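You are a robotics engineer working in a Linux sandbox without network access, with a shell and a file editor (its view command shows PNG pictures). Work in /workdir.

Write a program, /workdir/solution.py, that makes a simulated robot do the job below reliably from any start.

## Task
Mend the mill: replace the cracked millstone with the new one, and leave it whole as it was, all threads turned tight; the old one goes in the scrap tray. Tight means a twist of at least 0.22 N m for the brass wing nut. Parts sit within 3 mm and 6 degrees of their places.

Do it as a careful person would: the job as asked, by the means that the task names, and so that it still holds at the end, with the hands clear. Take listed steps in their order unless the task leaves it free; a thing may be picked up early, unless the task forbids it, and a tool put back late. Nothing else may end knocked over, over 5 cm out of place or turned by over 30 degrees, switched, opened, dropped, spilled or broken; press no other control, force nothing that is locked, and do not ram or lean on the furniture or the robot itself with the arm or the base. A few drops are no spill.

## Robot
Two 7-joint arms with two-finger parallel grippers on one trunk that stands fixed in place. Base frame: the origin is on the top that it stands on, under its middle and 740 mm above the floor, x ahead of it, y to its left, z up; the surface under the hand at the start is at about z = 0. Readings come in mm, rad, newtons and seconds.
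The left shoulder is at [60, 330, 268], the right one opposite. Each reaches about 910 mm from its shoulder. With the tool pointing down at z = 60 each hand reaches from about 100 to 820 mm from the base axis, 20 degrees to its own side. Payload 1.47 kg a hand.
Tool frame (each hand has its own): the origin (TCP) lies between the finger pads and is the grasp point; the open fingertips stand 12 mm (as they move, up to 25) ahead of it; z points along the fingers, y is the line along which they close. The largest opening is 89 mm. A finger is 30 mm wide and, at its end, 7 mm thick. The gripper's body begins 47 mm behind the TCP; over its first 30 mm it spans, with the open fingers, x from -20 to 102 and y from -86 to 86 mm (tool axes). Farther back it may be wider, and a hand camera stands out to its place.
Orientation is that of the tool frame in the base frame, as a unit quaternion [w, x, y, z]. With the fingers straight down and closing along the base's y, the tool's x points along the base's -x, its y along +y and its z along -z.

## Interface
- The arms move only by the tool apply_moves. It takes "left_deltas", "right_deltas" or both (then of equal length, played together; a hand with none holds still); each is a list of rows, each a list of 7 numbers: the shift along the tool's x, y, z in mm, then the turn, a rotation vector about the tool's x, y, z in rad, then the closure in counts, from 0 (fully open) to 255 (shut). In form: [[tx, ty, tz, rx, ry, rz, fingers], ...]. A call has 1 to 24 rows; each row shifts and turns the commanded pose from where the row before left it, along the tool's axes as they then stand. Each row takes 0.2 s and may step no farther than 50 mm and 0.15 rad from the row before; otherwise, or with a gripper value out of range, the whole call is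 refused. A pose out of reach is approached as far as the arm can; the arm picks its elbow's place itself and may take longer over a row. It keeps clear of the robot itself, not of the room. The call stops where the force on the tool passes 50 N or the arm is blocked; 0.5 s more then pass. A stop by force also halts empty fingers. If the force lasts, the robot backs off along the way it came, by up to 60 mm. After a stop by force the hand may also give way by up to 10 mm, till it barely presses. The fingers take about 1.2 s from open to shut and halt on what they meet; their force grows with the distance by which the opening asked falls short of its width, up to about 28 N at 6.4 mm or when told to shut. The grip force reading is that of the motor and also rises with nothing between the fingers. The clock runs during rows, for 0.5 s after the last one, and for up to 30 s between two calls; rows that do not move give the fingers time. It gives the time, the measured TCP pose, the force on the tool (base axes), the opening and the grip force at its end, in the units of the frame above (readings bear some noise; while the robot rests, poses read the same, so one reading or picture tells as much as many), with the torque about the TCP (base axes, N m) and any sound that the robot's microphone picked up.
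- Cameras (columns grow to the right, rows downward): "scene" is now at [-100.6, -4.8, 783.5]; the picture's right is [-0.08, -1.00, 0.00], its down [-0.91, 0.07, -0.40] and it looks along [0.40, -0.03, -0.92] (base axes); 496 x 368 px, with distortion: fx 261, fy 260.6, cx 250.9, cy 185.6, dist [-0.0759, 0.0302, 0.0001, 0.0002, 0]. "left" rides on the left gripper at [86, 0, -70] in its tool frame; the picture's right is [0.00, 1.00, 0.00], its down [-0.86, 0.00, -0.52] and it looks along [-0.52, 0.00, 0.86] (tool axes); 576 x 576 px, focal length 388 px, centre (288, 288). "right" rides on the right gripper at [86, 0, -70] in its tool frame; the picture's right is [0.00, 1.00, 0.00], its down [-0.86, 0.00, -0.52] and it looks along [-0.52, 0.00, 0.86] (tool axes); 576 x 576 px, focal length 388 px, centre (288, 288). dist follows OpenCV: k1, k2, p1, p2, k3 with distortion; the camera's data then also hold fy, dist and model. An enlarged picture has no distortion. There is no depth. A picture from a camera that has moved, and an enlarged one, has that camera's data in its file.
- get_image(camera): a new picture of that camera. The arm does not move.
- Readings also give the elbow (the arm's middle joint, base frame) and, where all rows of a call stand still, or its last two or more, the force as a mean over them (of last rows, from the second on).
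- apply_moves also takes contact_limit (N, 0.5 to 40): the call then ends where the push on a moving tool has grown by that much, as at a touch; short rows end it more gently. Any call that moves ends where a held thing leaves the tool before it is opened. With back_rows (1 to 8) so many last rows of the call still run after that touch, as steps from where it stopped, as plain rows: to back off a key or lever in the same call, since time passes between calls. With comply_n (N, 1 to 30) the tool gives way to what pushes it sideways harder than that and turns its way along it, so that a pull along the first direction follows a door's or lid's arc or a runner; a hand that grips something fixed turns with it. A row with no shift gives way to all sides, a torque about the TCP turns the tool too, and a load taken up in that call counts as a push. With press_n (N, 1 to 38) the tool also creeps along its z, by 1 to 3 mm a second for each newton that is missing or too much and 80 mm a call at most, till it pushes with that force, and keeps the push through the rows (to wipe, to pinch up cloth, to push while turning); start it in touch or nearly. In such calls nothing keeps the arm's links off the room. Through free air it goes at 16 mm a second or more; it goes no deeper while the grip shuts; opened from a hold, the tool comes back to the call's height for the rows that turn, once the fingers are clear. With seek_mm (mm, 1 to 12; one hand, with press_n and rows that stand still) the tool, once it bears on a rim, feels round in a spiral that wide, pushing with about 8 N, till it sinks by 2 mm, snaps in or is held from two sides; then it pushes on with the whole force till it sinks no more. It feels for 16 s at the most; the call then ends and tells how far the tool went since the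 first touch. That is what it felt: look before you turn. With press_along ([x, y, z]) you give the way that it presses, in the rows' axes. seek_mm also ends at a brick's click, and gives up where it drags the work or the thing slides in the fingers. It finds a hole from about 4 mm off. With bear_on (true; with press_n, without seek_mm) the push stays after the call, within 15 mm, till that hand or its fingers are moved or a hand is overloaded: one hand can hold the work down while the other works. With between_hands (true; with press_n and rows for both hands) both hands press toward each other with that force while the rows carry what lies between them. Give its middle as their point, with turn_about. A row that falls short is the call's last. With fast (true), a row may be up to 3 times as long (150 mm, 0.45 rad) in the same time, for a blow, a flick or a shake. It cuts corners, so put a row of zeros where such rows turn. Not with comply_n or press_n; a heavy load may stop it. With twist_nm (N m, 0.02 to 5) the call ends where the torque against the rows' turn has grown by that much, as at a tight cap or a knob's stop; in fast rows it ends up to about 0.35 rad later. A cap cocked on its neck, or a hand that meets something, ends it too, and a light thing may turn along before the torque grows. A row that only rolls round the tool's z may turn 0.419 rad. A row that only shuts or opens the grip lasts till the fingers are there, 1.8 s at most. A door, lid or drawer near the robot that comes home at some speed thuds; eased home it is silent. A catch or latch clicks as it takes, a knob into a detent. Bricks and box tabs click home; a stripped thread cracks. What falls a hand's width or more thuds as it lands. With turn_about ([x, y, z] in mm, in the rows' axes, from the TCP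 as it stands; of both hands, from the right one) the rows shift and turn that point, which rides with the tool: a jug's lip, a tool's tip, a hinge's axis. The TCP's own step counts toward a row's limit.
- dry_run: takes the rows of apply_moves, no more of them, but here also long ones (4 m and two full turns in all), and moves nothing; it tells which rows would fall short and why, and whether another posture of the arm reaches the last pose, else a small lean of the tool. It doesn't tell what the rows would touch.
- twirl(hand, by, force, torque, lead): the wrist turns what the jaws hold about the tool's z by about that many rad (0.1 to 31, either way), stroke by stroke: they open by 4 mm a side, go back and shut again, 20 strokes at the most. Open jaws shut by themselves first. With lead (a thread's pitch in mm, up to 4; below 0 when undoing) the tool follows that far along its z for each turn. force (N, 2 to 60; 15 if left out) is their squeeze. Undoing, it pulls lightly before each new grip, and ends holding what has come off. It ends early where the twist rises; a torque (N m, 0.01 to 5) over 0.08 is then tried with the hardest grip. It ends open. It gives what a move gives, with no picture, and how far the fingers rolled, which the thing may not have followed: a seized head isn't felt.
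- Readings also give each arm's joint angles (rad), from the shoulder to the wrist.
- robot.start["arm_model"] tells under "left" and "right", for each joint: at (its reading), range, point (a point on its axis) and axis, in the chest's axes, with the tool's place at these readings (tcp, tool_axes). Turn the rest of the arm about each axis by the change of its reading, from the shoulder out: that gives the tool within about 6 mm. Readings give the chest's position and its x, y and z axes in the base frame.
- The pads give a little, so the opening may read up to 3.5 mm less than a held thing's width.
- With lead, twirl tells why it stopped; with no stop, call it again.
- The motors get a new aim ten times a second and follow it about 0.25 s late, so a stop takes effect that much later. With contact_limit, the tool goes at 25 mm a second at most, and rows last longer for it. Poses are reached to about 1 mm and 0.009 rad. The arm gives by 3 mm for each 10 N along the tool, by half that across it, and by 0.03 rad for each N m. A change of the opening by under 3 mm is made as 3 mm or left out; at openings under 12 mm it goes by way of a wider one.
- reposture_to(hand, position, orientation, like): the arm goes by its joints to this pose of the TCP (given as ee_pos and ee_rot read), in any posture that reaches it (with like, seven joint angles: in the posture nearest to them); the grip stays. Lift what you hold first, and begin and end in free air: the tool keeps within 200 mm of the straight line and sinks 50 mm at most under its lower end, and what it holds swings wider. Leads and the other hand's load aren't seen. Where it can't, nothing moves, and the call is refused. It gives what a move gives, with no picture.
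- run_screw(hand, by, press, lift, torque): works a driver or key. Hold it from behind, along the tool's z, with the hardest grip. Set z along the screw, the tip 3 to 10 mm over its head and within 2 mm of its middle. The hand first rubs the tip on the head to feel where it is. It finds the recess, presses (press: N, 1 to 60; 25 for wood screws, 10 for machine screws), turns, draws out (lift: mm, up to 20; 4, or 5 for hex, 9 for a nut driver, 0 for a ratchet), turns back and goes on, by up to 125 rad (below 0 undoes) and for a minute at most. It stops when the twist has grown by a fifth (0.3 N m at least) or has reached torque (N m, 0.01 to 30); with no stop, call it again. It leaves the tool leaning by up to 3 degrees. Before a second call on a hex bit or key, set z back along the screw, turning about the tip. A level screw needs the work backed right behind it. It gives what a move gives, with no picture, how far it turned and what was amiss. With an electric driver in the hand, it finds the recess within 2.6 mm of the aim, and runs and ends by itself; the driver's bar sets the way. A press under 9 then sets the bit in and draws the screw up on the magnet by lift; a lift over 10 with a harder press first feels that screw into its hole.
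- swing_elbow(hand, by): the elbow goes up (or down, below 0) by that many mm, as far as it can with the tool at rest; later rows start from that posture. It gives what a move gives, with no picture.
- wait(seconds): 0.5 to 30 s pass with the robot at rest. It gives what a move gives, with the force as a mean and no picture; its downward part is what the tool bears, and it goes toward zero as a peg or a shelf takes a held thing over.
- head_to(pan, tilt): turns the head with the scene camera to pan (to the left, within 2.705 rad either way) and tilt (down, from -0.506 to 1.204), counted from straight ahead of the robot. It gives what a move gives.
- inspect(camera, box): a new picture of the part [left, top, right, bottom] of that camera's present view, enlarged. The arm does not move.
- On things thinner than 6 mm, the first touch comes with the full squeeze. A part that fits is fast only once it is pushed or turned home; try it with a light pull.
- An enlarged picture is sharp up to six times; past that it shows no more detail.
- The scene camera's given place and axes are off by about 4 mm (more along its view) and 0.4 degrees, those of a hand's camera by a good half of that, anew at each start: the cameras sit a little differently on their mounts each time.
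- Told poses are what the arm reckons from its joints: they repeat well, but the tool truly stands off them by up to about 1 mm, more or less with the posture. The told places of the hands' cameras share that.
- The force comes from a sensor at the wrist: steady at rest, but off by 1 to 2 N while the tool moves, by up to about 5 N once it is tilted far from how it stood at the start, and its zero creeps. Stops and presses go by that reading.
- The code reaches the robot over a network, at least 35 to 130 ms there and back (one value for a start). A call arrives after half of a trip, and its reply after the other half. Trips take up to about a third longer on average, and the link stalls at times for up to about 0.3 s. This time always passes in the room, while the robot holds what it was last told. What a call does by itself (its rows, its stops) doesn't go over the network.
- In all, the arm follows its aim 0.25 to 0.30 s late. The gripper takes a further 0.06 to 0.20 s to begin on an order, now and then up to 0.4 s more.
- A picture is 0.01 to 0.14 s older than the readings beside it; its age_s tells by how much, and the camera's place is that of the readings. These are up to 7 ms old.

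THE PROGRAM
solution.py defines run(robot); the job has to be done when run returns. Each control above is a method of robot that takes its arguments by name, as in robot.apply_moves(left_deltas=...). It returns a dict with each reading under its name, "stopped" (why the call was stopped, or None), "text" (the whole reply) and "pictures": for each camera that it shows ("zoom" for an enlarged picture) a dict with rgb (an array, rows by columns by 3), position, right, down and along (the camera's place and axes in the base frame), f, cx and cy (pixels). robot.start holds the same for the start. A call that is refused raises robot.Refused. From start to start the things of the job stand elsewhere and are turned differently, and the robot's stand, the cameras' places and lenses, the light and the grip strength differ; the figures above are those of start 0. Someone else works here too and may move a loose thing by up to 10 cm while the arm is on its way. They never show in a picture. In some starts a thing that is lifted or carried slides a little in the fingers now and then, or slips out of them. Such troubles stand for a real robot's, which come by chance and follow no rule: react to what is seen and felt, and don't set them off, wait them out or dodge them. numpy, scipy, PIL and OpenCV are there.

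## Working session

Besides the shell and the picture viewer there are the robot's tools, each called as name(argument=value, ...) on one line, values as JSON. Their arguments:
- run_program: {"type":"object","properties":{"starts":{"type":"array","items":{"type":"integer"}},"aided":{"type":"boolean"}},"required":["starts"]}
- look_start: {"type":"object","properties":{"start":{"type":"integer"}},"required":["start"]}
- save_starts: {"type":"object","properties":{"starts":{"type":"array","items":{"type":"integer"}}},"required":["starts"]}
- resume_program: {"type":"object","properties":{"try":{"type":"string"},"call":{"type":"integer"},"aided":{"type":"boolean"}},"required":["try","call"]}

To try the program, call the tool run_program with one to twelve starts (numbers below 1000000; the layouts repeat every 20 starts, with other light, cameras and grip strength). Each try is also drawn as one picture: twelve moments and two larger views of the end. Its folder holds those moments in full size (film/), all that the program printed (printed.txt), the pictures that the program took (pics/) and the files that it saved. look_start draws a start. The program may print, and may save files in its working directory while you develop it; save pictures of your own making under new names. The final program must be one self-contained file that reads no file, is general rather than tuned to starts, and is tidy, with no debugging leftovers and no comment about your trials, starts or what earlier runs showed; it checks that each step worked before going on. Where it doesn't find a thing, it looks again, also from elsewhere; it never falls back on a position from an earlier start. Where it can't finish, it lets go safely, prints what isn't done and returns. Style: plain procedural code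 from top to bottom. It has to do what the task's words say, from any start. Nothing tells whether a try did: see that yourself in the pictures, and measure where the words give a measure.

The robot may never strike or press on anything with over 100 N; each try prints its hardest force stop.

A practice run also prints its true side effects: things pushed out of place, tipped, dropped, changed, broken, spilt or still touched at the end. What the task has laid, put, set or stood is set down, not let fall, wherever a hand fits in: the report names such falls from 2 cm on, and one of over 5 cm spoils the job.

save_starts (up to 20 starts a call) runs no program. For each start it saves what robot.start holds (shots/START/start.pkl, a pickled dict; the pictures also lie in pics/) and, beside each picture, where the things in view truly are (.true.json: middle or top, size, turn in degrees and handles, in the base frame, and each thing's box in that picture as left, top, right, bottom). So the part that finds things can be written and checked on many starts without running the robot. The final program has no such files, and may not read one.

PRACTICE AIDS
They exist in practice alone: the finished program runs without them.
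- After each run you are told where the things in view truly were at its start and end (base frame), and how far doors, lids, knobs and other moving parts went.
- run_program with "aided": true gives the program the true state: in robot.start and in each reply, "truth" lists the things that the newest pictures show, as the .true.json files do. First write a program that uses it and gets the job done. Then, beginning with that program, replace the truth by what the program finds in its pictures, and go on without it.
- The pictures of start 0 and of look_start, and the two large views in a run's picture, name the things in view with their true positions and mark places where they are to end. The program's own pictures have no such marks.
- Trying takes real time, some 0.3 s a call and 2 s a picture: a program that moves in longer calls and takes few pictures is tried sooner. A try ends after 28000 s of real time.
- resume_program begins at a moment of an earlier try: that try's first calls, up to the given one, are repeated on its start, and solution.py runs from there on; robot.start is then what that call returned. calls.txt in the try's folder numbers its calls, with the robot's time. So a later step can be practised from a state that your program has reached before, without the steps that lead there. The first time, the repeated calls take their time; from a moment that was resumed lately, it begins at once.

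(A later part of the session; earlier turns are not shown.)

```bash
cd /workdir && cat src/p3_search.py src/p4_robot.py
```

```text
# ---------------------------------------------------------------- searching pictures

def prepared(shot, cover):
    """A picture from the robot with its camera's pose, its colour masks and what hides what in it."""
    rgb = np.asarray(shot["rgb"])
    axes = Rotation.from_matrix(np.array([shot["right"], shot["down"], shot["along"]]).T).as_matrix()
    picture = {"camera": pose(shot["position"], axes), "f": shot["f"], "centre": np.array([shot["cx"], shot["cy"]]),
               "size": np.array(rgb.shape[1::-1]), "cover": cover,
               "log": cv2.GaussianBlur(np.log(rgb.astype(np.float32) + 25), (0, 0), 0.8)}
    r, g, b = cv2.split(np.log(cv2.GaussianBlur(rgb, (0, 0), 0.8).astype(np.float32) + 8))
    wooden = (g > 4.2) & (abs(r - g - 0.22) < 0.14) & (abs(g - b - 0.5) < 0.3)
    light, red, yellow = (tint - np.median(tint[wooden] if wooden.any() else tint) for tint in (g, r - g, g - b))
    blue = (red < -0.3) & (yellow < -0.45)
    return {**picture, "blue": blue, "red": red > 0.45, "brass": (yellow > 0.25) & (red < 0.3),
            "wood": (abs(red) < 0.09) & (abs(yellow) < 0.16) & (light > -0.9),
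            "brown": (red > 0.06) & (red < 0.45) & (light < -0.35) & (yellow < 0.1),
            "grey": (yellow < -0.15) & (red < 0) & ~blue,
            "dark": (light < -0.4) & (yellow < -0.08) & (red < 0) & ~blue}


def silhouette(picture, faces):
    mask = np.zeros(picture["size"][::-1], np.uint8)
    for corners in np.clip(project(picture, faces), -20000, 20000).astype(np.int32):
        cv2.fillConvexPoly(mask, corners, 1)
    return cv2.dilate(mask, np.ones((5, 5))) > 0


def sampled(picture, mask, xs, ys, height):
    """The mask as it falls on a level grid at that height."""
    grid = np.stack([*np.meshgrid(xs, ys, indexing="ij"), np.full((len(xs), len(ys)), height)], -1)
    pixels = np.clip(project(picture, grid) - 0.5, -9, 9999).astype(np.float32)
    return cv2.remap(mask.astype(np.float32), pixels, None, cv2.INTER_LINEAR)


def patches(name, pictures, middle, span, heights):
    """Patches of the thing's colour and size within span of the middle, as (contrast, point), best first."""
    colour, cell = LOOKS[name]["colour"], LOOKS[name]["radius"] / 4
    xs, ys = (middle[i] + np.arange(-span - 8 * cell, span + 8 * cell, cell) for i in (0, 1))
    contrast = np.zeros((len(heights), len(xs), len(ys)))
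    for picture in pictures:
        mask = picture[colour] & picture["clear"]
        for other, faces in picture["cover"].items():
            if colour in ("grey", "dark") and other in ("old stone", "new stone", "hopper") and other != name:
                mask &= ~silhouette(picture, faces)
        for layer, height in zip(contrast, heights):
            plan = sampled(picture, mask, xs, ys, height)
            layer += (cv2.GaussianBlur(plan, (0, 0), 2.4) - cv2.GaussianBlur(plan, (0, 0), 6)) / len(pictures)
    peaks = np.argwhere((contrast == maximum_filter(contrast, (99, 9, 9))) & (contrast > 0.08))
    found = [(contrast[k, i, j], np.array([xs[i], ys[j], heights[k]])) for k, i, j in peaks]
    return sorted([f for f in found if norm(f[1][:2] - middle[:2]) < span], key=lambda f: -f[0])


def turns_of(name, tumbled):
    """The orientations worth trying: upright ones and, after a fall, tilted ones."""
    period, step = LOOKS[name]["period"], LOOKS[name]["step"]
    turns = [spin("z", yaw) for yaw in np.arange(0, period, step / 2)]
    for lean in np.arange(step, LOOKS[name]["most tilt"] * tumbled + 1, step):
        for way in np.linspace(0, 360, int(360 * np.sin(np.radians(lean)) / step) + 1, endpoint=False):
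            turns += [spin("ZYZ", [way, lean, yaw - way]) for yaw in np.arange(0, period, step)]
    return turns


def response_maps(picture, colour, shrink):
    """Coarse maps of edge strength in eight directions, and a ninth one of the colour."""
    dx, dy = (cv2.Sobel(picture["log"], cv2.CV_32F, *order, scale=0.25) for order in ((1, 0), (0, 1)))
    slopes = [norm(dx * np.float32(np.cos(a)) + dy * np.float32(np.sin(a)), axis=2) for a in np.arange(8) * np.pi / 8]
    maps = []
    for i in range(8):
        edge = np.maximum(slopes[i] - 1.7 * slopes[i - 4], 0)
        maps.append(cv2.dilate(edge ** 2 / (edge ** 2 + 0.08 ** 2), np.ones((int(shrink) | 1,) * 2)))
    maps.append(picture[colour].astype(np.float32))
    maps = [cv2.resize(m * picture["clear"], None, fx=1 / shrink, fy=1 / shrink, interpolation=cv2.INTER_AREA)
            for m in maps]
    return np.array([cv2.GaussianBlur(m, (0, 0), 0.8) - 0.5 * cv2.GaussianBlur(m, (0, 0), 5) for m in maps])


def search(name, pictures, point, span, tumbled=False):
    """The pose near the point (where the coloured marks are) that suits the pictures best: upright
    at that height or, if tumbled, in any orientation."""
    grain, marks = LOOKS[name]["grain"], LOOKS[name]["marks"]
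    ticks = np.arange(-(span // grain), span // grain + 1) * grain
    shifts = np.stack(np.meshgrid(ticks, ticks, ticks if tumbled else [0]), -1).reshape(-1, 3)
    guesses = [pose(point - turn @ marks.mean(0) if tumbled else point - turn @ marks.mean(0) * [1, 1, 0], turn)
               for turn in turns_of(name, tumbled)]
    scores = np.zeros((len(guesses), len(shifts)), np.float32)
    for picture in pictures:
        shrink = max(1, grain * picture["f"] / norm(point - picture["camera"][:3, 3]))
        slides = np.rint((project(picture, point + shifts) - project(picture, point)) / shrink).astype(int)
        pad = min(abs(slides).max(), 60)
        slides = np.clip(slides + pad, 0, 2 * pad)
        maps = np.pad(response_maps(picture, LOOKS[name]["colour"], shrink), ((0, 0), (pad, pad + 1), (pad, pad + 1)))
        windows = sliding_window_view(maps, (2 * pad + 1, 2 * pad + 1), axis=(1, 2))
        for score, guess in zip(scores, guesses):
            pixels, normals, lengths = on_screen(picture, guess, *outline(name, guess, {**picture, "cover": {}}))
            layers = np.rint(np.arctan2(normals[:, 1], normals[:, 0]) * 8 / np.pi).astype(int) % 8
            layers = np.r_[layers, [8] * len(marks)]
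            weights = np.r_[lengths / (lengths.sum() + 40), [0.25 / len(marks)] * len(marks)].astype(np.float32)
            pixels = np.clip(np.r_[pixels, project(picture, moved(guess, marks))], 0, picture["size"] - 1)
            columns, rows = (pixels / shrink).astype(int).T
            score += np.tensordot(weights, windows[layers, rows, columns], 1)[slides[:, 1], slides[:, 0]]
    slack = [5, 5, 5, 10, 10, 10] if tumbled else [5, 5, 0, 0, 0, 5]
    fits = [refine(name, shifted(guesses[i], shifts[scores[i].argmax()]), pictures, slack)
            for i in np.argsort(-scores.max(1))[:14 if tumbled else 4]]
    return max(fits, key=lambda fit: belief(name, fit, pictures))


def belief(name, frame, pictures):
    """How well the pictures bear out that pose, by edges and by colour."""
    return agreement(name, frame, pictures) * min(1, 0.5 + 1.5 * colour_share(name, frame, pictures))


def marks_point(name, frame):
    """The point at which to search for a thing that stands upright about there."""
    return np.r_[moved(frame, LOOKS[name]["marks"].mean(0))[:2], frame[2, 3]]


def sight(name, picture, near, span):
    """The likeliest pose of a thing that stands within span of the point and at its height, or None."""
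    heights = [near[2] + LOOKS[name]["marks"][:, 2].mean()]
    fits = [search(name, [picture], np.r_[point[:2], near[2]], 12 + LOOKS[name]["radius"] / 2)
            for _, point in patches(name, [picture], near, span, heights)[:4]]
    return max(fits, key=lambda fit: belief(name, fit, [picture]), default=None)


def alike(name, frame, wanted):
    """Of the poses in which the thing looks the same, the one turned most nearly as wanted."""
    period = LOOKS[name]["period"]
    turn = heading((frame[:3, :3].T @ wanted[:3, :3])[:, 0])
    return frame @ pose(turn=spin("z", period * round(turn / period)))


# ---------------------------------------------------------------- the robot

class Mishap(Exception):
    """A step went wrong, and may be tried again."""


class Stuck(Exception):
    """The job cannot go on."""


SIDE = {"left": 1, "right": -1}
SHOULDER = {"left": np.array([60, 330]), "right": np.array([60, -330])}
MAP_X, MAP_Y = np.arange(-150, 850, 5), np.arange(-900, 900, 5)

state = {}         # the robot, its last readings, the working hand and what is known of the cameras
world = {}         # name: pose, for each thing whose place is known
last_seen = {}     # name: pose, for each thing that has gone from its place
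held = {}          # name: pose in the tool frame, for what the working hand carries


def reading(name):
    return state["readings"][state["hand"] + "_" + name]


def tool():
    w, x, y, z = reading("ee_rot")
    return pose(reading("ee_pos"), Rotation.from_quat([x, y, z, w]).as_matrix())


def lose(name):
    held.pop(name, None)
    if name in world:
        last_seen[name] = world.pop(name)


def call(control, **arguments):
    """Works a control of the robot and keeps track of what the hand carries."""
    try:
        reply = getattr(state["robot"], control)(**arguments)
    except state["robot"].Refused as refusal:
        raise Mishap(f"{control} was refused: {refusal}") from refusal
    if "clock" in reply:
        state["readings"] = reply
        if held and reading("grip_width") < state["held width"] - 5:
            names = list(held)
            for name in names:
                lose(name)
            raise Mishap(f"the {names[0]} slipped out of the fingers")
        for name, frame in held.items():
            world[name] = tool() @ frame
    return reply


def play(rows, **options):
    """Plays rows with the working hand; tells whether they were stopped."""
    rows = [[*map(float, row), state["closure"][state["hand"]]] for row in rows]
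    for first in range(0, len(rows), 24):
        if call("apply_moves", **{state["hand"] + "_deltas": rows[first:first + 24]}, **options)["stopped"]:
            return True
    return False


def set_jaws(opening, at_once=True):
    state["closure"][state["hand"]] = float(np.clip((89.5 - opening) / 0.353, 0, 255)) if opening else 255
    if opening:
        held.clear()
    if at_once:
        play(np.zeros((2, 6)))


def pointing_down(place, yaw, lean=0):
    """A tool pose; at yaw 0 the camera is on the robot's side, and a positive lean lifts it."""
    return pose(place, spin("ZY", [yaw, 180 + lean]))


def yaw_of(frame):
    return heading(frame[:3, 1]) - 90


def bearing(frame):
    return heading(frame[:2, 3] - SHOULDER[state["hand"]])


def wrist():
    """The last joint's angle, anticlockwise from above."""
    return SIDE[state["hand"]] * np.degrees(reading("joint angles")[6])


def wrist_at(frame):
    """About where the last joint would stand at that pose."""
    return wrapped(yaw_of(frame) - bearing(frame) - 180)


def turn_to(goal):
    """The turn about the vertical that leads to the goal without passing the wrist's stop."""
    turn = yaw_of(goal) - yaw_of(tool())
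    estimate = wrist_at(goal) - wrist() + wrapped(bearing(goal) - bearing(tool()))
    return estimate + wrapped(turn - estimate)


def between(start, goal, turn, count):
    """Poses in even steps from start (left out) to goal, with that turn about the vertical."""
    rest = rotation_vector(start[:3, :3].T @ spin("z", -turn) @ goal[:3, :3])
    return [pose(start[:3, 3] + share * (goal[:3, 3] - start[:3, 3]),
                 spin("z", share * turn) @ start[:3, :3] @ rotation(share * rest))
            for share in np.arange(1, count + 1) / count]


def rows_through(frames, step, angle=0.14):
    """Rows that lead the tool through the poses."""
    rows, here = [], tool()
    for frame in frames:
        change = inv(here) @ frame
        count = int(max(norm(change[:3, 3]) / step, norm(rotation_vector(change[:3, :3])) / angle)) + 1
        for there in between(here, frame, 0, count):
            change = inv(here) @ there
            rows.append([*change[:3, 3], *rotation_vector(change[:3, :3])])
            here = there
    return rows


def follow(frames, step):
    """Moves through free air, and checks that the tool has arrived."""
    stopped = play(rows_through(frames, step) + [np.zeros(6)])
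    for _ in range(2):
        error = inv(tool()) @ frames[-1]
        if stopped or norm(error[:3, 3]) < 5 and norm(rotation_vector(error[:3, :3])) < 0.04:
            break
        stopped = play(rows_through(frames[-1:], 15) + [np.zeros(6)])
    if stopped or norm(tool()[:3, 3] - frames[-1][:3, 3]) > 8:
        raise Mishap("the hand did not get where it was sent")


def feel_to(goal, force, step=5):
    """Moves slowly to the goal; tells whether the tool met something on the way."""
    return play(rows_through([goal], step), contact_limit=force)


def roll(degrees, rise=0, per_row=23, **options):
    """Turns the downward tool anticlockwise; tells whether it was stopped."""
    count = int(abs(degrees) / per_row) + 1
    return play([[0, 0, -rise / count, 0, 0, -np.radians(degrees) / count]] * count, **options)


# ---------------------------------------------------------------- keeping clear of things

def plan_of(points, margin):
    """The cells of the table map that lie within the margin of one of the points."""
    cells = np.full((len(MAP_X), len(MAP_Y)), 255, np.uint8)
    i, j = np.rint((points[:, :2] - [MAP_X[0], MAP_Y[0]]) / 5).astype(int).T
    cells[np.clip(i, 0, len(MAP_X) - 1), np.clip(j, 0, len(MAP_Y) - 1)] = 0
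    return cv2.distanceTransform(cells, cv2.DIST_L2, 5) * 5 < margin


def skins(names):
    return np.concatenate([np.zeros((0, 3))] + [moved(world[name], MODELS[name]["skin"]) for name in names])


def clutter():
    """Points on the things that have no model: wherever no picture has shown the bare table."""
    square = np.ones((7, 7), np.uint8)
    bare = cv2.morphologyEx(state["bare table"].astype(np.uint8), cv2.MORPH_OPEN, square[:4, :4]) > 0
    known = plan_of(skins(set(world) - set(held)), 30)
    taken = cv2.morphologyEx((~bare & ~known).astype(np.uint8), cv2.MORPH_OPEN, square)
    heights = np.minimum(20 + 8 * cv2.distanceTransform(taken, cv2.DIST_L2, 5), 270)
    i, j = np.nonzero(taken[::2, ::2])
    return np.stack([MAP_X[2 * i], MAP_Y[2 * j], heights[2 * i, 2 * j]], 1)


def count_inside(cloud, frame, blocks, margin):
    local = moved(inv(frame), cloud[norm(cloud - frame[:3, 3], axis=1) < 260])[:, None]
    return ((local > blocks[:, 0] - margin) & (local < blocks[:, 1] + margin)).all(2).any(1).sum()


def route(goal):
    """Poses that lead up, across and to a place straight over the goal, as low as is safe."""
    start, turn = tool(), turn_to(goal)
    distance = norm(goal[:2, 3] - start[:2, 3])
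    frames = [start] + between(start, goal, turn, int(max(distance / 25, abs(turn) / 7.5)) + 1)
    corners = faces_of([*hand_blocks(20), *hand_blocks(88), *CAMERA_AND_WRIST]).reshape(-1, 3)
    bulk = np.concatenate([corners] + [moved(frame, MODELS[name]["points"]) for name, frame in held.items()])
    cloud = np.concatenate([skins(set(world) - set(held)), clutter()])
    needs = []
    for frame in frames:
        offsets = bulk @ frame[:3, :3].T
        radii = norm(offsets[:, :2], axis=1)
        order = np.argsort(radii)
        hang = np.maximum.accumulate(-offsets[order[::-1], 2])[::-1]
        gaps = norm(cloud[:, :2] - frame[:2, 3], axis=1) - 20
        over = cloud[:, 2] + np.interp(gaps, radii[order], hang, right=-999)
        needs.append(max(over.max() + 12, hang[0] + (60 if held else 110)))
    needs[-1] = max(needs[-1], goal[2, 3])
    if not held:
        needs[0] = max(needs[0], start[2, 3])
    along = np.linspace(0, distance, len(frames))
    heights = (np.array(needs) - (1.5 if held else 0.7) * abs(along[:, None] - along)).max(1)
    return [at_height(frame, height) for frame, height in zip(frames, heights)] + [at_height(goal, needs[-1])]


def in_reach(frames):
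    picks = np.unique(np.r_[np.linspace(0, len(frames) - 1, 12).astype(int), max(len(frames) - 2, 0)])
    rows = [[*row, 0] for row in np.array(rows_through([frames[i] for i in picks], 2000, 3)).tolist()]
    return "every row is in reach" in call("dry_run", **{state["hand"] + "_deltas": rows})["text"]


def travel(goal):
    follow(route(goal), 28 if held else 45)


def best_pose(options, blocks):
    """Of the (cost, tool pose, note) options, the cheapest that is clear of things and within reach."""
    solid, loose = skins(set(world) - set(held)), clutter()
    loose = np.concatenate([loose * [1, 1, share] for share in (0.3, 0.65, 1)])
    tree, ranked = cKDTree(solid), []
    for cost, frame, note in options:
        shape = np.concatenate([blocks(note), CAMERA_AND_WRIST])
        way_in = [frame @ pose([0, 0, -back]) for back in (0, 20, 40)]
        if moved(frame, faces_of(shape))[..., 2].min() < -1 or any(count_inside(solid, f, shape, -1.5) for f in way_in):
            continue
        cost += 0.1 * min(count_inside(solid, frame, shape[-3:], 10), 50) + 0.5 * count_inside(loose, frame, shape, 10)
        for name, part in held.items():
            points = moved(frame @ part, MODELS[name]["points"])
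            cost += 0.2 * (tree.query(points[points[:, 2] > 25], distance_upper_bound=7)[0] < 7).sum() * (note == "tray")
        strain = abs(wrist_at(frame))
        ranked.append((cost + (strain / 150) ** 2 + max(0, strain - 140) / 5, frame, note))
    for _, frame, note in sorted(ranked, key=lambda option: option[0])[:25]:
        if in_reach(route(frame) + [frame]):
            return frame, note
    return None, None


def hover(point, height, wrists=(0, 50, -50, 100, -100, 140, -140)):
    """Brings the hand over the point, with the first of those wrist angles that reaches."""
    place = pose([point[0], point[1], height])
    for angle in wrists:
        frames = route(pointing_down(place[:3, 3], bearing(place) + 180 + angle))
        if in_reach(frames):
            follow(frames, 28 if held else 45)
            return True
    return False


def rest():
    """Takes the working hand up and out of the way, to its own side."""
    side = SIDE[state["hand"]]
    return any(hover([x, world["mill"][1, 3] + side * y], 420) for x, y in ((380, 400), (400, 330), (450, 250)))
```

```bash
cd /workdir && cat src/p5_look.py src/p6_job.py
```

```text
# ---------------------------------------------------------------- looking

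def covers():
    return {name: moved(frame, MODELS[name]["faces"]) for name, frame in world.items()}


def take_in(shot, error):
    """Prepares a picture, and notes in the map where it shows the bare table."""
    fingers = moved(tool(), faces_of(hand_blocks(reading("grip_width"))))
    picture = corrected(prepared(shot, {**covers(), "hand": fingers}), error)
    picture["clear"] = ~silhouette(picture, fingers)
    state["bare table"] |= sampled(picture, picture["wood"] & picture["clear"], MAP_X, MAP_Y, 0) > 0.9
    return picture


def look():
    hand = state["hand"]
    return take_in(call("get_image", camera=hand)["pictures"][hand], state["camera error"].get(hand, np.zeros(6)))


def look_from_head(point=None):
    """A picture of the whole table or, with the head turned to a point, a closer one."""
    height, width = np.shape(state["robot"].start["pictures"]["scene"]["rgb"])[:2]
    box = [0, 0, width, height]
    if point is not None:
        sight_line = np.r_[point[:2], 0] - state["robot"].start["pictures"]["scene"]["position"]
        call("head_to", pan=float(np.arctan2(sight_line[1], sight_line[0])),
             tilt=float(min(1.2, np.arctan2(-sight_line[2], norm(sight_line[:2])))))
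        box = [width // 5, height // 6, width * 4 // 5, height * 5 // 6]
    picture = take_in(call("inspect", camera="scene", box=box)["pictures"]["zoom"], np.zeros(6))
    picture["clear"] &= ~silhouette(picture, TRUNK)
    return picture


def convincing(name, frame, pictures):
    return frame is not None and belief(name, frame, pictures) > 0.33


def on_spindle(name):
    return name in world and name in SEAT and name not in held and tilt(world[name]) < 12 and \
        norm(world[name][:2, 3] - world["mill"][:2, 3]) < 4


def move_mill(frame):
    change = frame @ inv(world["mill"])
    for name in [name for name in world if on_spindle(name)] + ["mill"]:
        world[name] = change @ world[name]


def calibrate():
    """Finds how the hand's camera sits on its mount, from views of the mill all round."""
    pictures = []
    views = [(-130, 0, 0, 270), (-45, 0, 0, 215), (45, 0, 50, 290), (130, 0, 0, 230)]
    for angle, dx, dy, height in sorted(views, key=lambda view: view[0] * np.sign(wrist()), reverse=True):
        if hover(world["mill"][:2, 3] + [dx, dy], height, [angle, angle * 0.7]):
            pictures.append(look())
    if len(pictures) < 3:
        raise Mishap("the hand cannot look at the mill from all round")
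    move_mill(alike("mill", search("mill", pictures, marks_point("mill", world["mill"]), 24), world["mill"]))
    names = ["mill"] + [name for name in world if on_spindle(name) and name != "crank"]
    spread = np.array([2, 2, 4, 0.004, 0.004, 0.004])

    def errors(x):
        change = world["mill"] @ pose([x[6], x[7], 0], spin("z", x[8])) @ inv(world["mill"])
        return np.concatenate([x[:6], x[6:] / 10] + [
            misfit(pairs, change @ world[name], corrected(picture, x[:6] * spread))
            for pairs, name, picture in paired if pairs])

    x = np.zeros(9)
    for reach in (7, 5, 4, 3, 2, 1.5, 1.2):
        for picture in pictures:
            picture["cover"].update(covers())
        paired = [(match(name, world[name], corrected(picture, x[:6] * spread), reach), name, picture)
                  for name in names for picture in pictures]
        x = gauss_newton(errors, x)
        move_mill(world["mill"] @ pose([x[6], x[7], 0], spin("z", x[8])))
        x[6:] = 0
    pictures = [corrected(picture, x[:6] * spread) for picture in pictures]
    if agreement("mill", world["mill"], pictures) < 0.4:
        raise Mishap("the views of the mill do not agree")
    state["camera error"][state["hand"]] = x[:6] * spread
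    return pictures


def use(hand):
    if hand != state["hand"]:
        rest()
        state["hand"] = hand
    if hand not in state["camera error"]:
        calibrate()


def measure(name, picture):
    """Updates the pose of a thing from a close picture, or notes that it has gone."""
    guess = world[name]
    if on_spindle(name) or tilt(guess) > 5:
        fit = refine(name, guess, [picture], [2, 2, 1, 0.5, 0.5, 5])
    else:
        fit = search(name, [picture], marks_point(name, guess), 12)
        if not convincing(name, fit, [picture]):
            fit = sight(name, picture, guess[:3, 3], 130)
    if convincing(name, fit, [picture]):
        world[name] = alike(name, fit, guess)
    else:
        lose(name)
    return name in world


def measure_load(picture):
    """Updates how the carried parts sit in the fingers."""
    for name in held:
        slack = [2, 0.5, 2, 1, 3, 12 if name == "nut" else 2]
        starts = [world[name], shifted(world[name], [0, 0, -5])]
        fits = [refine(name, start, [picture], slack, tool()[:3, :3]) for start in starts]
        fit = max(fits, key=lambda frame: belief(name, frame, [picture]))
        if convincing(name, fit, [picture]):
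            world[name] = alike(name, fit, world[name])
            held[name] = inv(tool()) @ world[name]


def examine(name, point):
    """Looks at a patch from three sides, and finds out whether the thing lies there, and how."""
    height = max(point[2] + 130, 170)
    pictures = [look() for angles in ((-100, -70, -130), (0, 30, -30), (100, 70, 130)) if hover(point, height, angles)]
    if len(pictures) < 2:
        return False
    for _, centre in patches(name, pictures, point, 90, np.arange(5, 175, 5))[:2]:
        fit = search(name, pictures, centre, 8 * LOOKS[name]["grain"], tumbled=True)
        if tilt(fit) < 5:
            upright = pose(fit[:3, 3], spin("z", heading(fit[:3, 0])))
            fit = refine(name, upright, pictures, [2, 2, 2, 0, 0, 5])
        if convincing(name, fit, pictures):
            world[name] = alike(name, fit, last_seen.get(name, fit))
            return True
    return False


def outlooks(near):
    """Pictures in which a lost thing may show: from over its last place, from the head, from all round."""
    for angles in ((-90, -60, -30), (90, 60, 30)):
        if hover(near, 330, angles):
            yield look()
    rest()
    yield look_from_head(near)
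    for way in range(0, 360, 60):
        if hover(near[:2] + spin("z", way)[:2, 0] * 230, 330):
            yield look()
    rest()
    yield look_from_head()


def find(name):
    """Searches for a thing whose place is not known."""
    near, tried = last_seen.get(name, world["mill"])[:3, 3], []
    height = LOOKS[name]["marks"][:, 2].mean()
    for picture in outlooks(near):
        around = cv2.dilate(state["bare table"].astype(np.uint8), np.ones((9, 9))) | plan_of(skins(world), 60)
        spots = [(contrast / (300 + norm(point[:2] - near[:2])), point)
                 for contrast, point in patches(name, [picture], near, 500, [height])
                 if (around & plan_of(point[None], 5)).any() and all(norm(point - other) > 40 for other in tried)]
        for _, point in sorted(spots, key=lambda spot: -spot[0])[:2]:
            tried.append(point)
            first = state["hand"]
            for hand in (first, "right" if first == "left" else "left"):
                if norm(point[:2] - SHOULDER[hand]) < 680 and (hand == first or not held):
                    use(hand)
                    if examine(name, point):
                        return
                    break
    raise Stuck(f"the {name} is not to be found")


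def survey():
    """Finds the mill, the tray and the new stone from the head, then the mill's parts from the hand."""
    for point in (None, (300, 0), (300, 300), (300, -300)):
        picture = look_from_head(point)
        for name in ("mill", "tray", "new stone"):
            if name not in world and (name == "mill" or "mill" in world):
                fit = sight(name, picture, np.array([300, 0, 0]), 550)
                if convincing(name, fit, [picture]):
                    world[name] = fit
                if name == "mill" and name in world:
                    for part in ("old stone", "hopper"):
                        world[part] = at_height(fit, SEAT[part])
                    picture["cover"].update(covers())
        if "mill" in world:
            break
    else:
        raise Stuck("the mill is not to be found")
    world["mill"] = alike("mill", world["mill"], np.eye(4))
    world["crank"] = at_height(world["mill"], SEAT["crank"])
    state["hand"] = "right"
    rest()
    state["hand"] = "left"
    pictures = calibrate()
    for name in ("crank", "old stone", "nut"):
        seat = at_height(world["mill"], SEAT[name])
        world[name] = alike(name, search(name, pictures, marks_point(name, seat), 28 if name == "crank" else 3), seat)
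        if not (convincing(name, world[name], pictures) and on_spindle(name)):
            raise Mishap(f"the {name} is not to be made out on the mill")
    state["places"] = {name: world[name].copy() for name in ("crank", "hopper", "nut")}
    state["places"]["new stone"] = at_height(world["crank"], SEAT["new stone"])


# ---------------------------------------------------------------- handling the parts

# For each part: the tool's yaws in the part's frame, the height of the grasp point, the part's
# width there and the opening with which the fingers come.
GRIPS = {
    "nut": ((90, 270), 27, 16.7, 52),
    "hopper": ((90, 270), 41, 54, 80),
    "old stone": (range(0, 360, 60), 64, 28, 50),
    "new stone": (range(0, 360, 60), 57, 28, 56),
    "crank": ((60, 120, 240, 300), 26.5, 42, 62),
}
LOWEST_OVER_SPINDLE = 116.5    # any lower, and the palm would meet the spindle's tip


def seat_options(name):
    """The poses on the mill in which the part is as it was at first."""
    period = 180 if name == "hopper" else LOOKS[name]["period"]
    place = np.r_[world["mill"][:2, 3], SEAT[name]]
    return [pose(place, state["places"][name][:3, :3] @ spin("z", yaw)) for yaw in range(0, 360, period)]


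def grip_options(name):
    yaws, height, width, opening = GRIPS[name]
    for yaw in yaws:
        grip = pointing_down([0, 0, height], yaw)
        strain = min(abs(wrist_at(seat @ grip)) for seat in seat_options(name)) if name in state["places"] else 0
        yield max(0, strain - 135) / 3, world[name] @ grip, (grip, width, opening)


def grip_blocks(note):
    _, width, opening = note
    return np.concatenate([hand_blocks(width + 6), hand_blocks(opening)])


def approach(name):
    """Puts the open fingers of a hand round the part, wherever it is; gives its width there."""
    for _ in range(5):
        if name not in world:
            find(name)
        for hand in ("left", "right"):
            use(hand)
            goal, note = best_pose(grip_options(name), grip_blocks)
            if note:
                break
        else:
            lose(name)
            raise Mishap(f"neither hand can get at the {name}")
        grip, width, opening = note
        set_jaws(opening, at_once=False)
        travel(shifted(goal, [0, 0, 75]))
        if not measure(name, look()) or norm((world[name] @ grip - goal)[:3, 3]) > 20:
            continue
        if norm(rotation_vector((inv(goal) @ world[name] @ grip)[:3, :3])) > 0.2:
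            continue
        goal = world[name] @ grip
        follow([goal @ pose([0, 0, -45])], 25)
        feel_to(goal, 7)
        if measure(name, look()) and norm((world[name] @ grip - tool())[:3, 3]) < 5:
            feel_to(world[name] @ grip, 7)
            return width
        follow([tool() @ pose([0, 0, -45])], 15)
    raise Mishap(f"the fingers cannot be put round the {name}")


def close_on(name, width):
    set_jaws(0)
    if abs(reading("grip_width") - width) > 4:
        raise Mishap(f"the fingers did not close properly on the {name}")


def stroke_back(frame, way):
    """Lets go of the nut and comes back by half a turn from that pose, for the next stroke."""
    set_jaws(GRIPS["nut"][3])
    roll(-180 * way)
    frame = pose(frame[:3, 3], spin("z", -180 * way) @ frame[:3, :3])
    follow([frame], 10)
    return frame


def unscrew(width):
    """Undoes the nut until it comes away at a light pull."""
    frame = pointing_down([*world["mill"][:2, 3], world["nut"][2, 3] + GRIPS["nut"][1]], yaw_of(tool()))
    for _ in range(20):
        sweep = max(105 - wrist(), 5)
        close_on("nut", width)
        if roll(sweep, PITCH * sweep / 360):
            raise Mishap("the nut does not turn")
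        frame = pose(frame[:3, 3] + [0, 0, PITCH * sweep / 360], spin("z", sweep) @ frame[:3, :3])
        world["nut"] = frame @ inv(pointing_down([0, 0, GRIPS["nut"][1]], 90 + 21))
        if world["nut"][2, 3] > SEAT["nut"] + 6:
            before = tool()
            feel_to(shifted(before, [0, 0, 5]), 8, step=1.5)
            if tool()[2, 3] > before[2, 3] + 3:
                world["nut"] = tool() @ inv(before) @ world["nut"]
                return
        frame = stroke_back(frame, 1)
    raise Mishap("the nut does not come off")


def take(name):
    """Grips the part and lifts it free."""
    width = approach(name)
    threaded = on_spindle(name)
    riders = [name]
    if "crank" in world and name.endswith("stone") and \
            norm(world["crank"][:3, 3] - moved(world[name], [0, 0, 24])) < 8:
        riders.append("crank")
    if name == "nut" and threaded:
        unscrew(width)
    else:
        close_on(name, width)
    state["held width"] = reading("grip_width")
    for rider in riders:
        held[rider] = inv(tool()) @ world[rider]
    rise = SPINDLE_TOP + 8 - world[name][2, 3] if threaded else 30
    follow([shifted(tool(), [0, 0, rise])], 10)


def let_go(name):
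    """Opens the fingers, lifts the hand, and looks how what it carried has come to lie."""
    names = list(held)
    set_jaws(GRIPS[name][3])
    follow([shifted(tool(), [0, 0, 70])], 20)
    picture = look()
    for part in names:
        measure(part, picture)


def set_down(name, goal):
    """Lowers the part until it bears on what is under the goal pose of the tool, and lets go."""
    follow([shifted(goal, [0, 0, 25])], 20)
    if not feel_to(shifted(goal, [0, 0, -4]), 5 if name.endswith("stone") else 3, step=3):
        feel_to(shifted(goal, [0, 0, -10]), 3, step=2)
    if tool()[2, 3] > goal[2, 3] + 12:
        feel_to(shifted(goal, [0, 0, -2]), 6, step=2)
    if tool()[2, 3] > goal[2, 3] + 12:
        raise Mishap(f"something is in the way of the {name}")
    let_go(name)


def held_blocks(_):
    return np.concatenate([hand_blocks(reading("grip_width") + 6), hand_blocks(GRIPS[next(iter(held))][3])])


def free_spots(name):
    """Places on the bare table with room round them, the handiest first."""
    taken = np.concatenate([skins(set(world) - set(held)), clutter()])
    room = 150 if "crank" in held else 120 if name.endswith("stone") else 90
    i, j = np.nonzero(~plan_of(taken, room)[::4, ::4])
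    spots = np.stack([MAP_X[4 * i], MAP_Y[4 * j]], 1)
    reach = norm(spots - SHOULDER[state["hand"]], axis=1)
    aside = SIDE[state["hand"]] * (spots - world["mill"][:2, 3])[:, 1]
    cost = norm(spots - world["mill"][:2, 3], axis=1) + 2 * np.maximum(80 - aside, 0)
    cost += 5 * np.maximum(abs(reach - 420) - 180, 0) + 5 * np.maximum(200 - spots[:, 0], 0)
    return spots[np.argsort(cost)]


def put_on_table(name):
    for spot in free_spots(name)[:40:8]:
        now = heading(world[name][:3, 0])
        options = [(abs(turn) / 90, pose([*spot, 0], spin("z", now + turn)) @ inv(held[name]), "table")
                   for turn in range(-180, 180, 30)]
        goal, note = best_pose(options, held_blocks)
        if note:
            travel(goal)
            measure_load(look())
            return set_down(name, at_height(goal @ held[name], 0) @ inv(held[name]) if False else
                            shifted(goal, [0, 0, -(goal @ held[name])[2, 3]]))
    raise Stuck(f"there is no room to put the {name} down")


def put_in_tray(name):
    for _ in range(4):
        if "tray" not in world:
            find("tray")
        now, floor = heading(world[name][:3, 0]), world["tray"][:3, 3] + [0, 0, 4]
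        options = [(abs(turn) / 90, pose(floor, spin("z", now + turn)) @ inv(held[name]), "tray")
                   for turn in range(-180, 180, 30)]
        goal, note = best_pose(options, held_blocks)
        if not note:
            raise Mishap("the hand cannot get at the tray")
        travel(goal)
        picture = look()
        measure_load(picture)
        if measure("tray", picture) and norm(world["tray"][:2, 3] - floor[:2]) < 25:
            floor = world["tray"][:3, 3] + [0, 0, 4]
            return set_down(name, shifted(goal, floor - (goal @ held[name])[:3, 3]))
    raise Mishap("the tray is not where it was seen")


def put_on_mill(name):
    """Threads the part onto the spindle (the crank: onto the stone's boss) and lowers it to its seat."""
    options = [(0, shifted(seat, [0, 0, 30]) @ inv(held[name]), seat) for seat in seat_options(name)]
    goal, seat = best_pose(options, held_blocks)
    if goal is None:
        return put_on_table(name)
    travel(goal)
    picture = look()
    move_mill(refine("mill", world["mill"], [picture], [1, 1, 0, 0, 0, 0], reaches=(2, 1.2)))
    measure_load(picture)
    seat = alike(name, seat_options(name)[0], seat) if name != "hopper" else pose(
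        [*world["mill"][:2, 3], SEAT[name]], seat[:3, :3])
    mouth, bottom = SPINDLE_TOP, 151 if name == "nut" else SEAT[name]
    if name == "crank":
        boss = alike("new stone", world["new stone"], seat)
        seat, mouth = at_height(boss, SEAT[name]), SEAT["hopper"]

    def with_part_at(height):
        frame = at_height(seat, height) @ inv(held[name])
        return at_height(frame, max(frame[2, 3], LOWEST_OVER_SPINDLE))

    def has_reached(height):
        return tool()[2, 3] < with_part_at(height)[2, 3] + 2.5

    for height in (mouth + 8, mouth + 4, mouth + 1.5):
        follow([with_part_at(height)], 12)
    for _ in range(3):
        if not has_reached(mouth - 7):
            feel_to(with_part_at(mouth - 8), 4, step=2)
        if has_reached(mouth - 7):
            feel_to(shifted(tool(), [0, 0, with_part_at(bottom - 1)[2, 3] - tool()[2, 3]]), 4 if name == "nut" else 12)
        if has_reached(bottom + 1):
            return let_go(name)
        play(np.zeros((2, 6)), press_n=6, seek_mm=4)
    follow([shifted(tool(), [0, 0, SPINDLE_TOP + 10 - world[name][2, 3]])], 8)
    raise Mishap(f"the {name} does not go down onto its seat")


def is_at(name, place):
    if name not in world or name in held or tilt(world[name]) > 4:
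        return False
    height = world[name][2, 3]
    if place == "mill":
        return on_spindle(name) and height < SEAT[name] + (10 if name == "nut" else 2.5)
    if place == "tray":
        return "tray" in world and abs(moved(inv(world["tray"]), world[name][:3, 3])[:2]).max() < 20 and height < 7
    return height < 3


def recover():
    """After a mishap: opens empty fingers and lifts the hand a little."""
    if not held:
        set_jaws(min(reading("grip_width") + 25, 88) if reading("grip_width") > 8 else 50)
    play(rows_through([shifted(tool(), [0, 0, 0 if held else 60])], 10))


def persist(step, *arguments, tries=7):
    """Carries out a step, and again after each mishap."""
    for _ in range(tries):
        try:
            return step(*arguments)
        except Mishap as mishap:
            print(f"Trying again: {mishap}.")
            try:
                recover()
            except Mishap as further:
                print(f"Also, {further}.")
    raise Stuck("the same step keeps going wrong")


def bring(name, place):
    """Takes the part to the mill, the tray or the table, and checks that it has arrived."""
    if name not in held:
        take(name)
    {"mill": put_on_mill, "tray": put_in_tray, "table": put_on_table}[place](name)
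    if not is_at(name, place):
        raise Mishap(f"the {name} is not yet as it should be")


def tighten():
    """Screws the nut down and ends with small turns until the wrist reads a firm twist."""
    width = approach("nut")
    if not is_at("nut", "mill"):
        follow([tool() @ pose([0, 0, -45])], 15)
        bring("nut", "mill")
        width = approach("nut")
    lowest = SEAT["nut"] + GRIPS["nut"][1] - 0.3
    frame = pointing_down([*world["mill"][:2, 3], world["nut"][2, 3] + GRIPS["nut"][1]], yaw_of(tool()))
    for _ in range(20):
        sweep = min(-95 - wrist(), -5)
        rise = max(PITCH * sweep / 360, min(lowest - frame[2, 3], 0))
        idle = reading("torque")[2]
        close_on("nut", width)
        if roll(sweep, rise, per_row=15, twist_nm=0.3):
            for _ in range(10):
                roll(-3)
                if call("wait", seconds=0.5)[state["hand"] + "_torque"][2] - idle > 0.45:
                    set_jaws(GRIPS["nut"][3])
                    world["nut"] = pose([*frame[:2, 3], SEAT["nut"]], spin("z", yaw_of(tool()) - 90 + 21))
                    follow([shifted(tool(), [0, 0, 70])], 20)
                    if not measure("nut", look()) or world["nut"][2, 3] > SEAT["nut"] + 2:
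                        raise Mishap("the nut has jammed before its seat")
                    return
            frame = pointing_down(frame[:3, 3], yaw_of(tool()))
        else:
            frame = pose(frame[:3, 3] + [0, 0, rise], spin("z", sweep) @ frame[:3, :3])
        frame = stroke_back(frame, -1)
    raise Mishap("the nut does not get tight")


def check_all():
    """Looks at the finished mill and at the tray once more."""
    pictures = [look() for angles in ((-90, -60), (60, 90)) if hover(world["mill"][:2, 3], 250, angles)]
    for name, place in state["places"].items():
        world[name] = refine(name, world[name], pictures, [2, 2, 2, 1, 1, 3])
        turned = abs(wrapped(heading(world[name][:3, 0]) - heading(place[:3, 0])))
        if not (convincing(name, world[name], pictures) and is_at(name, "mill")) or name == "crank" and turned > 6:
            raise Stuck(f"the {name} does not sit as it did")
    hover(world.get("tray", last_seen.get("tray"))[:2, 3], 200)
    picture = look()
    for name in ("tray", "old stone"):
        if name not in world or not measure(name, picture):
            find(name)
    if not is_at("old stone", "tray"):
        bring("old stone", "tray")


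STEPS = [
    ("find the mill and its parts", survey),
    ("take the wing nut off", bring, "nut", "table"),
    ("take the hopper off", bring, "hopper", "table"),
    ("put the cracked stone in the scrap tray", bring, "old stone", "tray"),
    ("fit the new stone", bring, "new stone", "mill"),
    ("put the crank back", bring, "crank", "mill"),
    ("put the hopper back", bring, "hopper", "mill"),
    ("put the wing nut back", bring, "nut", "mill"),
    ("tighten the wing nut", tighten),
    ("check the work", check_all),
]


def run(robot):
    for record in (world, last_seen, held):
        record.clear()
    state.update({"robot": robot, "readings": robot.start, "hand": "left", "closure": {"left": 0, "right": 0},
                  "camera error": {}, "bare table": np.zeros((len(MAP_X), len(MAP_Y)), bool)})
    for number, (_, *step) in enumerate(STEPS):
        try:
            persist(*step)
        except Stuck as trouble:
            print(f"Stopped: {trouble}. Not done: {'; '.join(words for words, *_ in STEPS[number:])}.")
            break
    else:
        print("The mill is mended and the cracked stone is in the scrap tray.")
    try:
        if held:
            persist(lambda: held and put_on_table(next(iter(held))), tries=3)
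        if "mill" in world:
            persist(rest, tries=2)
    except Stuck as trouble:
        print(f"The hand could not be put away: {trouble}.")
```

```bash
cd /workdir && cat devlog.py x_cal.py off.py t9.py; ls runs
```

```text
# ================= dev instrumentation =================
import time as _time, pickle as _pickle, sys as _sys
np.set_printoptions(precision=1,suppress=True,linewidth=200)
_T={};_TN={'nut':'brass wing nut','hopper':'mill hopper','old stone':'cracked millstone','new stone':'new millstone','crank':'mill crank','tray':'scrap tray'}
_C={'nut':[0,0,11.5],'hopper':[0,0,20],'old stone':[0,0,24],'new stone':[0,0,24],'crank':[0,-5.3,29],'tray':[0,0,11]}
_n=[0];_LOG=open('log.txt','w')
def _p(*a): print('%5.0f #%d'%(state['readings']['clock'],_n[0]),*a,file=_LOG,flush=True)
def _s(T): return 'None' if T is None else '(%.1f %.1f %.1f) yaw %.1f tilt %.1f'%(*T[:3,3],heading(T[:3,0]),tilt(T))
def _e(name,T):
    t=_T.get(_TN.get(name))
    if t is None or T is None: return ''
    return 'err %s true yaw %.0f tilt %.0f'%(moved(T,_C[name])-t['centre'],t['yaw']+90,t['tilt'])
def _tl(): return 'tool (%.1f %.1f %.1f) yaw %.1f wr %.0f w %.1f F %s Tz %.2f'%(*tool()[:3,3],yaw_of(tool()),wrist(),reading('grip_width'),reading('wrist_force'),reading('torque')[2])
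class _Rob:
    def __init__(s,r): s.r=r;s.start=r.start;s.Refused=r.Refused
    def __getattr__(s,k):
        def f(**a):
            r=getattr(s.r,k)(**a);_n[0]+=1
            for o in r.get('truth',[]):
                if 'centre' in o: _T[o['name']]=o
            ex=[l[:200] for l in r['text'].split('\n') if l and not l.startswith(('left','right','chest','head','clock','stopped in row','taken','every row'))]
            if ex: _p('      text:',k,ex[:2])
            if r['stopped'] and 'as much as was asked' not in r['stopped']: _p('      STOP',r['stopped'][:150])
            return r
        return f
def _wrap(n,after):
    f=globals()[n]
    def g(*a,**k):
        try: r=f(*a,**k)
        except Exception as e: _p('   !!',n,type(e).__name__,e,_tl());raise
        after(r,*a,**k);return r
    globals()[n]=g
_wrap('convincing',lambda r,n,T,P:_p('   conv',n,len(P),_s(T),'a %.2f k %.2f'%(agreement(n,T,P),colour_share(n,T,P)) if T is not None else '',r,_e(n,T)))
_wrap('calibrate',lambda r:_p('CAL',state['hand'],state['camera error'][state['hand']][:3],(state['camera error'][state['hand']][3:]*573).round()/10,_s(world['mill']),['%.2f'%agreement('mill',world['mill'],[p]) for p in r]))
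_wrap('feel_to',lambda r,g,f,**k:_p('   feel',g[:3,3],f,'hit' if r else '',_tl()))
_wrap('follow',lambda r,F,s:_p('   at',tool()[:3,3]-F[-1][:3,3],_tl()))
_wrap('roll',lambda r,*a,**k:(r or abs(a[0])<6) and _p('   roll',a,r,_tl()))
_wrap('close_on',lambda r,n,w:_p('   closed',n,_tl()))
_wrap('measure_load',lambda r,p:[_p('   load',n,T[:3,3],np.degrees(np.arccos(-T[2,2])).round(1),'%.1f'%heading(T[:3,0])) for n,T in held.items()])
_wrap('move_mill',lambda r,T:state['hand'] in state['camera error'] and _p('   mill',_s(T)))
_wrap('take',lambda r,n:_p('TAKEN',n,state['hand']))
_wrap('let_go',lambda r,n:_p('LETGO',n))
_wrap('recover',lambda r:_p('RECOVER'))
_wrap('examine',lambda r,n,p:_p('EXAMINE',n,p,r))
_run=run
def run(robot):
    t=_time.time();c=_time.process_time()
    if '_setup' in globals(): _setup()
    try: _run(_Rob(robot))
    finally: print('real %.0f cpu %.0f'%(_time.time()-t,_time.process_time()-c))
def _stone():
    approach('new stone');_p('OK',state['hand'])
    follow([shifted(tool(),[0,0,60])],20)
    hover(world['mill'][:2,3],260)
def _setup(): STEPS[1:]=[('stone',_stone)]
"""offline harness"""
import glob,json,pickle,time
from PIL import Image
for _f in sorted(glob.glob('/workdir/src/p[1-3]*.py')): exec(compile(open(_f).read(),_f,'exec'))
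np.set_printoptions(precision=2,suppress=True,linewidth=200)
CAM=pose([86,0,-70],np.array([[0,1,0],[-0.8572,0,-0.515],[-0.515,0,0.8572]]).T)
def ld(f,w=88.8,things={}):
    f=f[:-4] if f.endswith('.png') else f
    j=json.load(open(f+'.json'));rgb=np.array(Image.open(f+'.png').convert('RGB'))
    if 'dist' in j:
        K=np.array([[j['f'],0,j['cx']-.5],[0,j['fy'],j['cy']-.5],[0,0,1]]);N=K.copy();N[1,1]=j['f'];rgb=cv2.undistort(rgb,K,np.array(j['dist']),None,N);w=None
    p=prepared({**j,'rgb':rgb},{n:moved(T,MODELS[n]['faces']) for n,T in things.items()});p['rgb']=rgb
    p['cover']['hand']=np.zeros((0,3,3))
    if w is not None: p['tool']=p['camera']@inv(CAM);p['cover']['hand']=moved(p['tool'],np.concatenate([block(*b) for b in hand_blocks(w)]))
    p['clear']=~silhouette(p,p['cover']['hand'])
    return p
def draw(p,items,k=1.5,crop=None):
    im=cv2.resize(p['rgb'],None,fx=k,fy=k,interpolation=cv2.INTER_CUBIC)
    p={**p,'cover':{**p['cover'],**{m:moved(U,MODELS[m]['faces']) for m,U in items.items()}}}
    for n,T in items.items():
        pts,runs=outline(n,T,p)
        for u,v in project(p,moved(T,pts))*k-0.5: cv2.circle(im,(int(round(u*16)),int(round(v*16))),12,(0,255,0),-1,cv2.LINE_AA,4)
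    if crop is not None:
        c,r=crop;u,v=project(p,np.array(c,float))*k;r=int(r);im=cv2.getRectSubPix(im,(2*r,2*r),(int(u)+.5,int(v)+.5))
    return im
def save(ims,f='m.png',cols=None):
    cols=cols or len(ims);h=max(i.shape[0] for i in ims);w=max(i.shape[1] for i in ims)
    W=np.zeros((h*((len(ims)+cols-1)//cols),w*cols,3),np.uint8)
    for k,i in enumerate(ims): W[(k//cols)*h:(k//cols)*h+i.shape[0],(k%cols)*w:(k%cols)*w+i.shape[1]]=i
    Image.fromarray(W).save(f)
def show(T): return '(%.1f %.1f %.1f) yaw %.1f tilt %.1f'%(*T[:3,3],heading(T[:3,0]),tilt(T))
from off import *
for s in range(20):
    f=glob.glob(f'shots/{s}/pics/*scene.png')[0];p=ld(f)
    d={x['name']:np.array(x['centre']) for x in json.load(open(f[:-4]+'.true.json'))['things'] if 'centre' in x}
    print('start',s)
    for n,tn,z in (('crank','mill hopper',95),('tray','scrap tray',15),('new stone','new millstone',45)):
        t=time.time();o='   %-10s'%n
        for c,q in patches(n,[p],np.array([300,0]),500,[z])[:4]:
            m='mill' if n=='crank' else n
            T=search(m,[p],q*[1,1,0],50 if n=='crank' else 20)
            o+=' | c%.2f a%.2f k%.2f e%3.0f'%(c,agreement(m,T,[p]),colour_share(m,T,[p]),norm(T[:2,3]-d[tn][:2]) if tn in d else -1)
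        print(o,'%.1fs'%(time.time()-t))
002_start0
003_start0
004_start0
005_start0
006_start0
007_start0
008_start0
009_start0
010_start0
011_start1
012_start2
012_start3
012_start4
012_start5
012_start6
012_start7
013_start2
014_start10
014_start4
```

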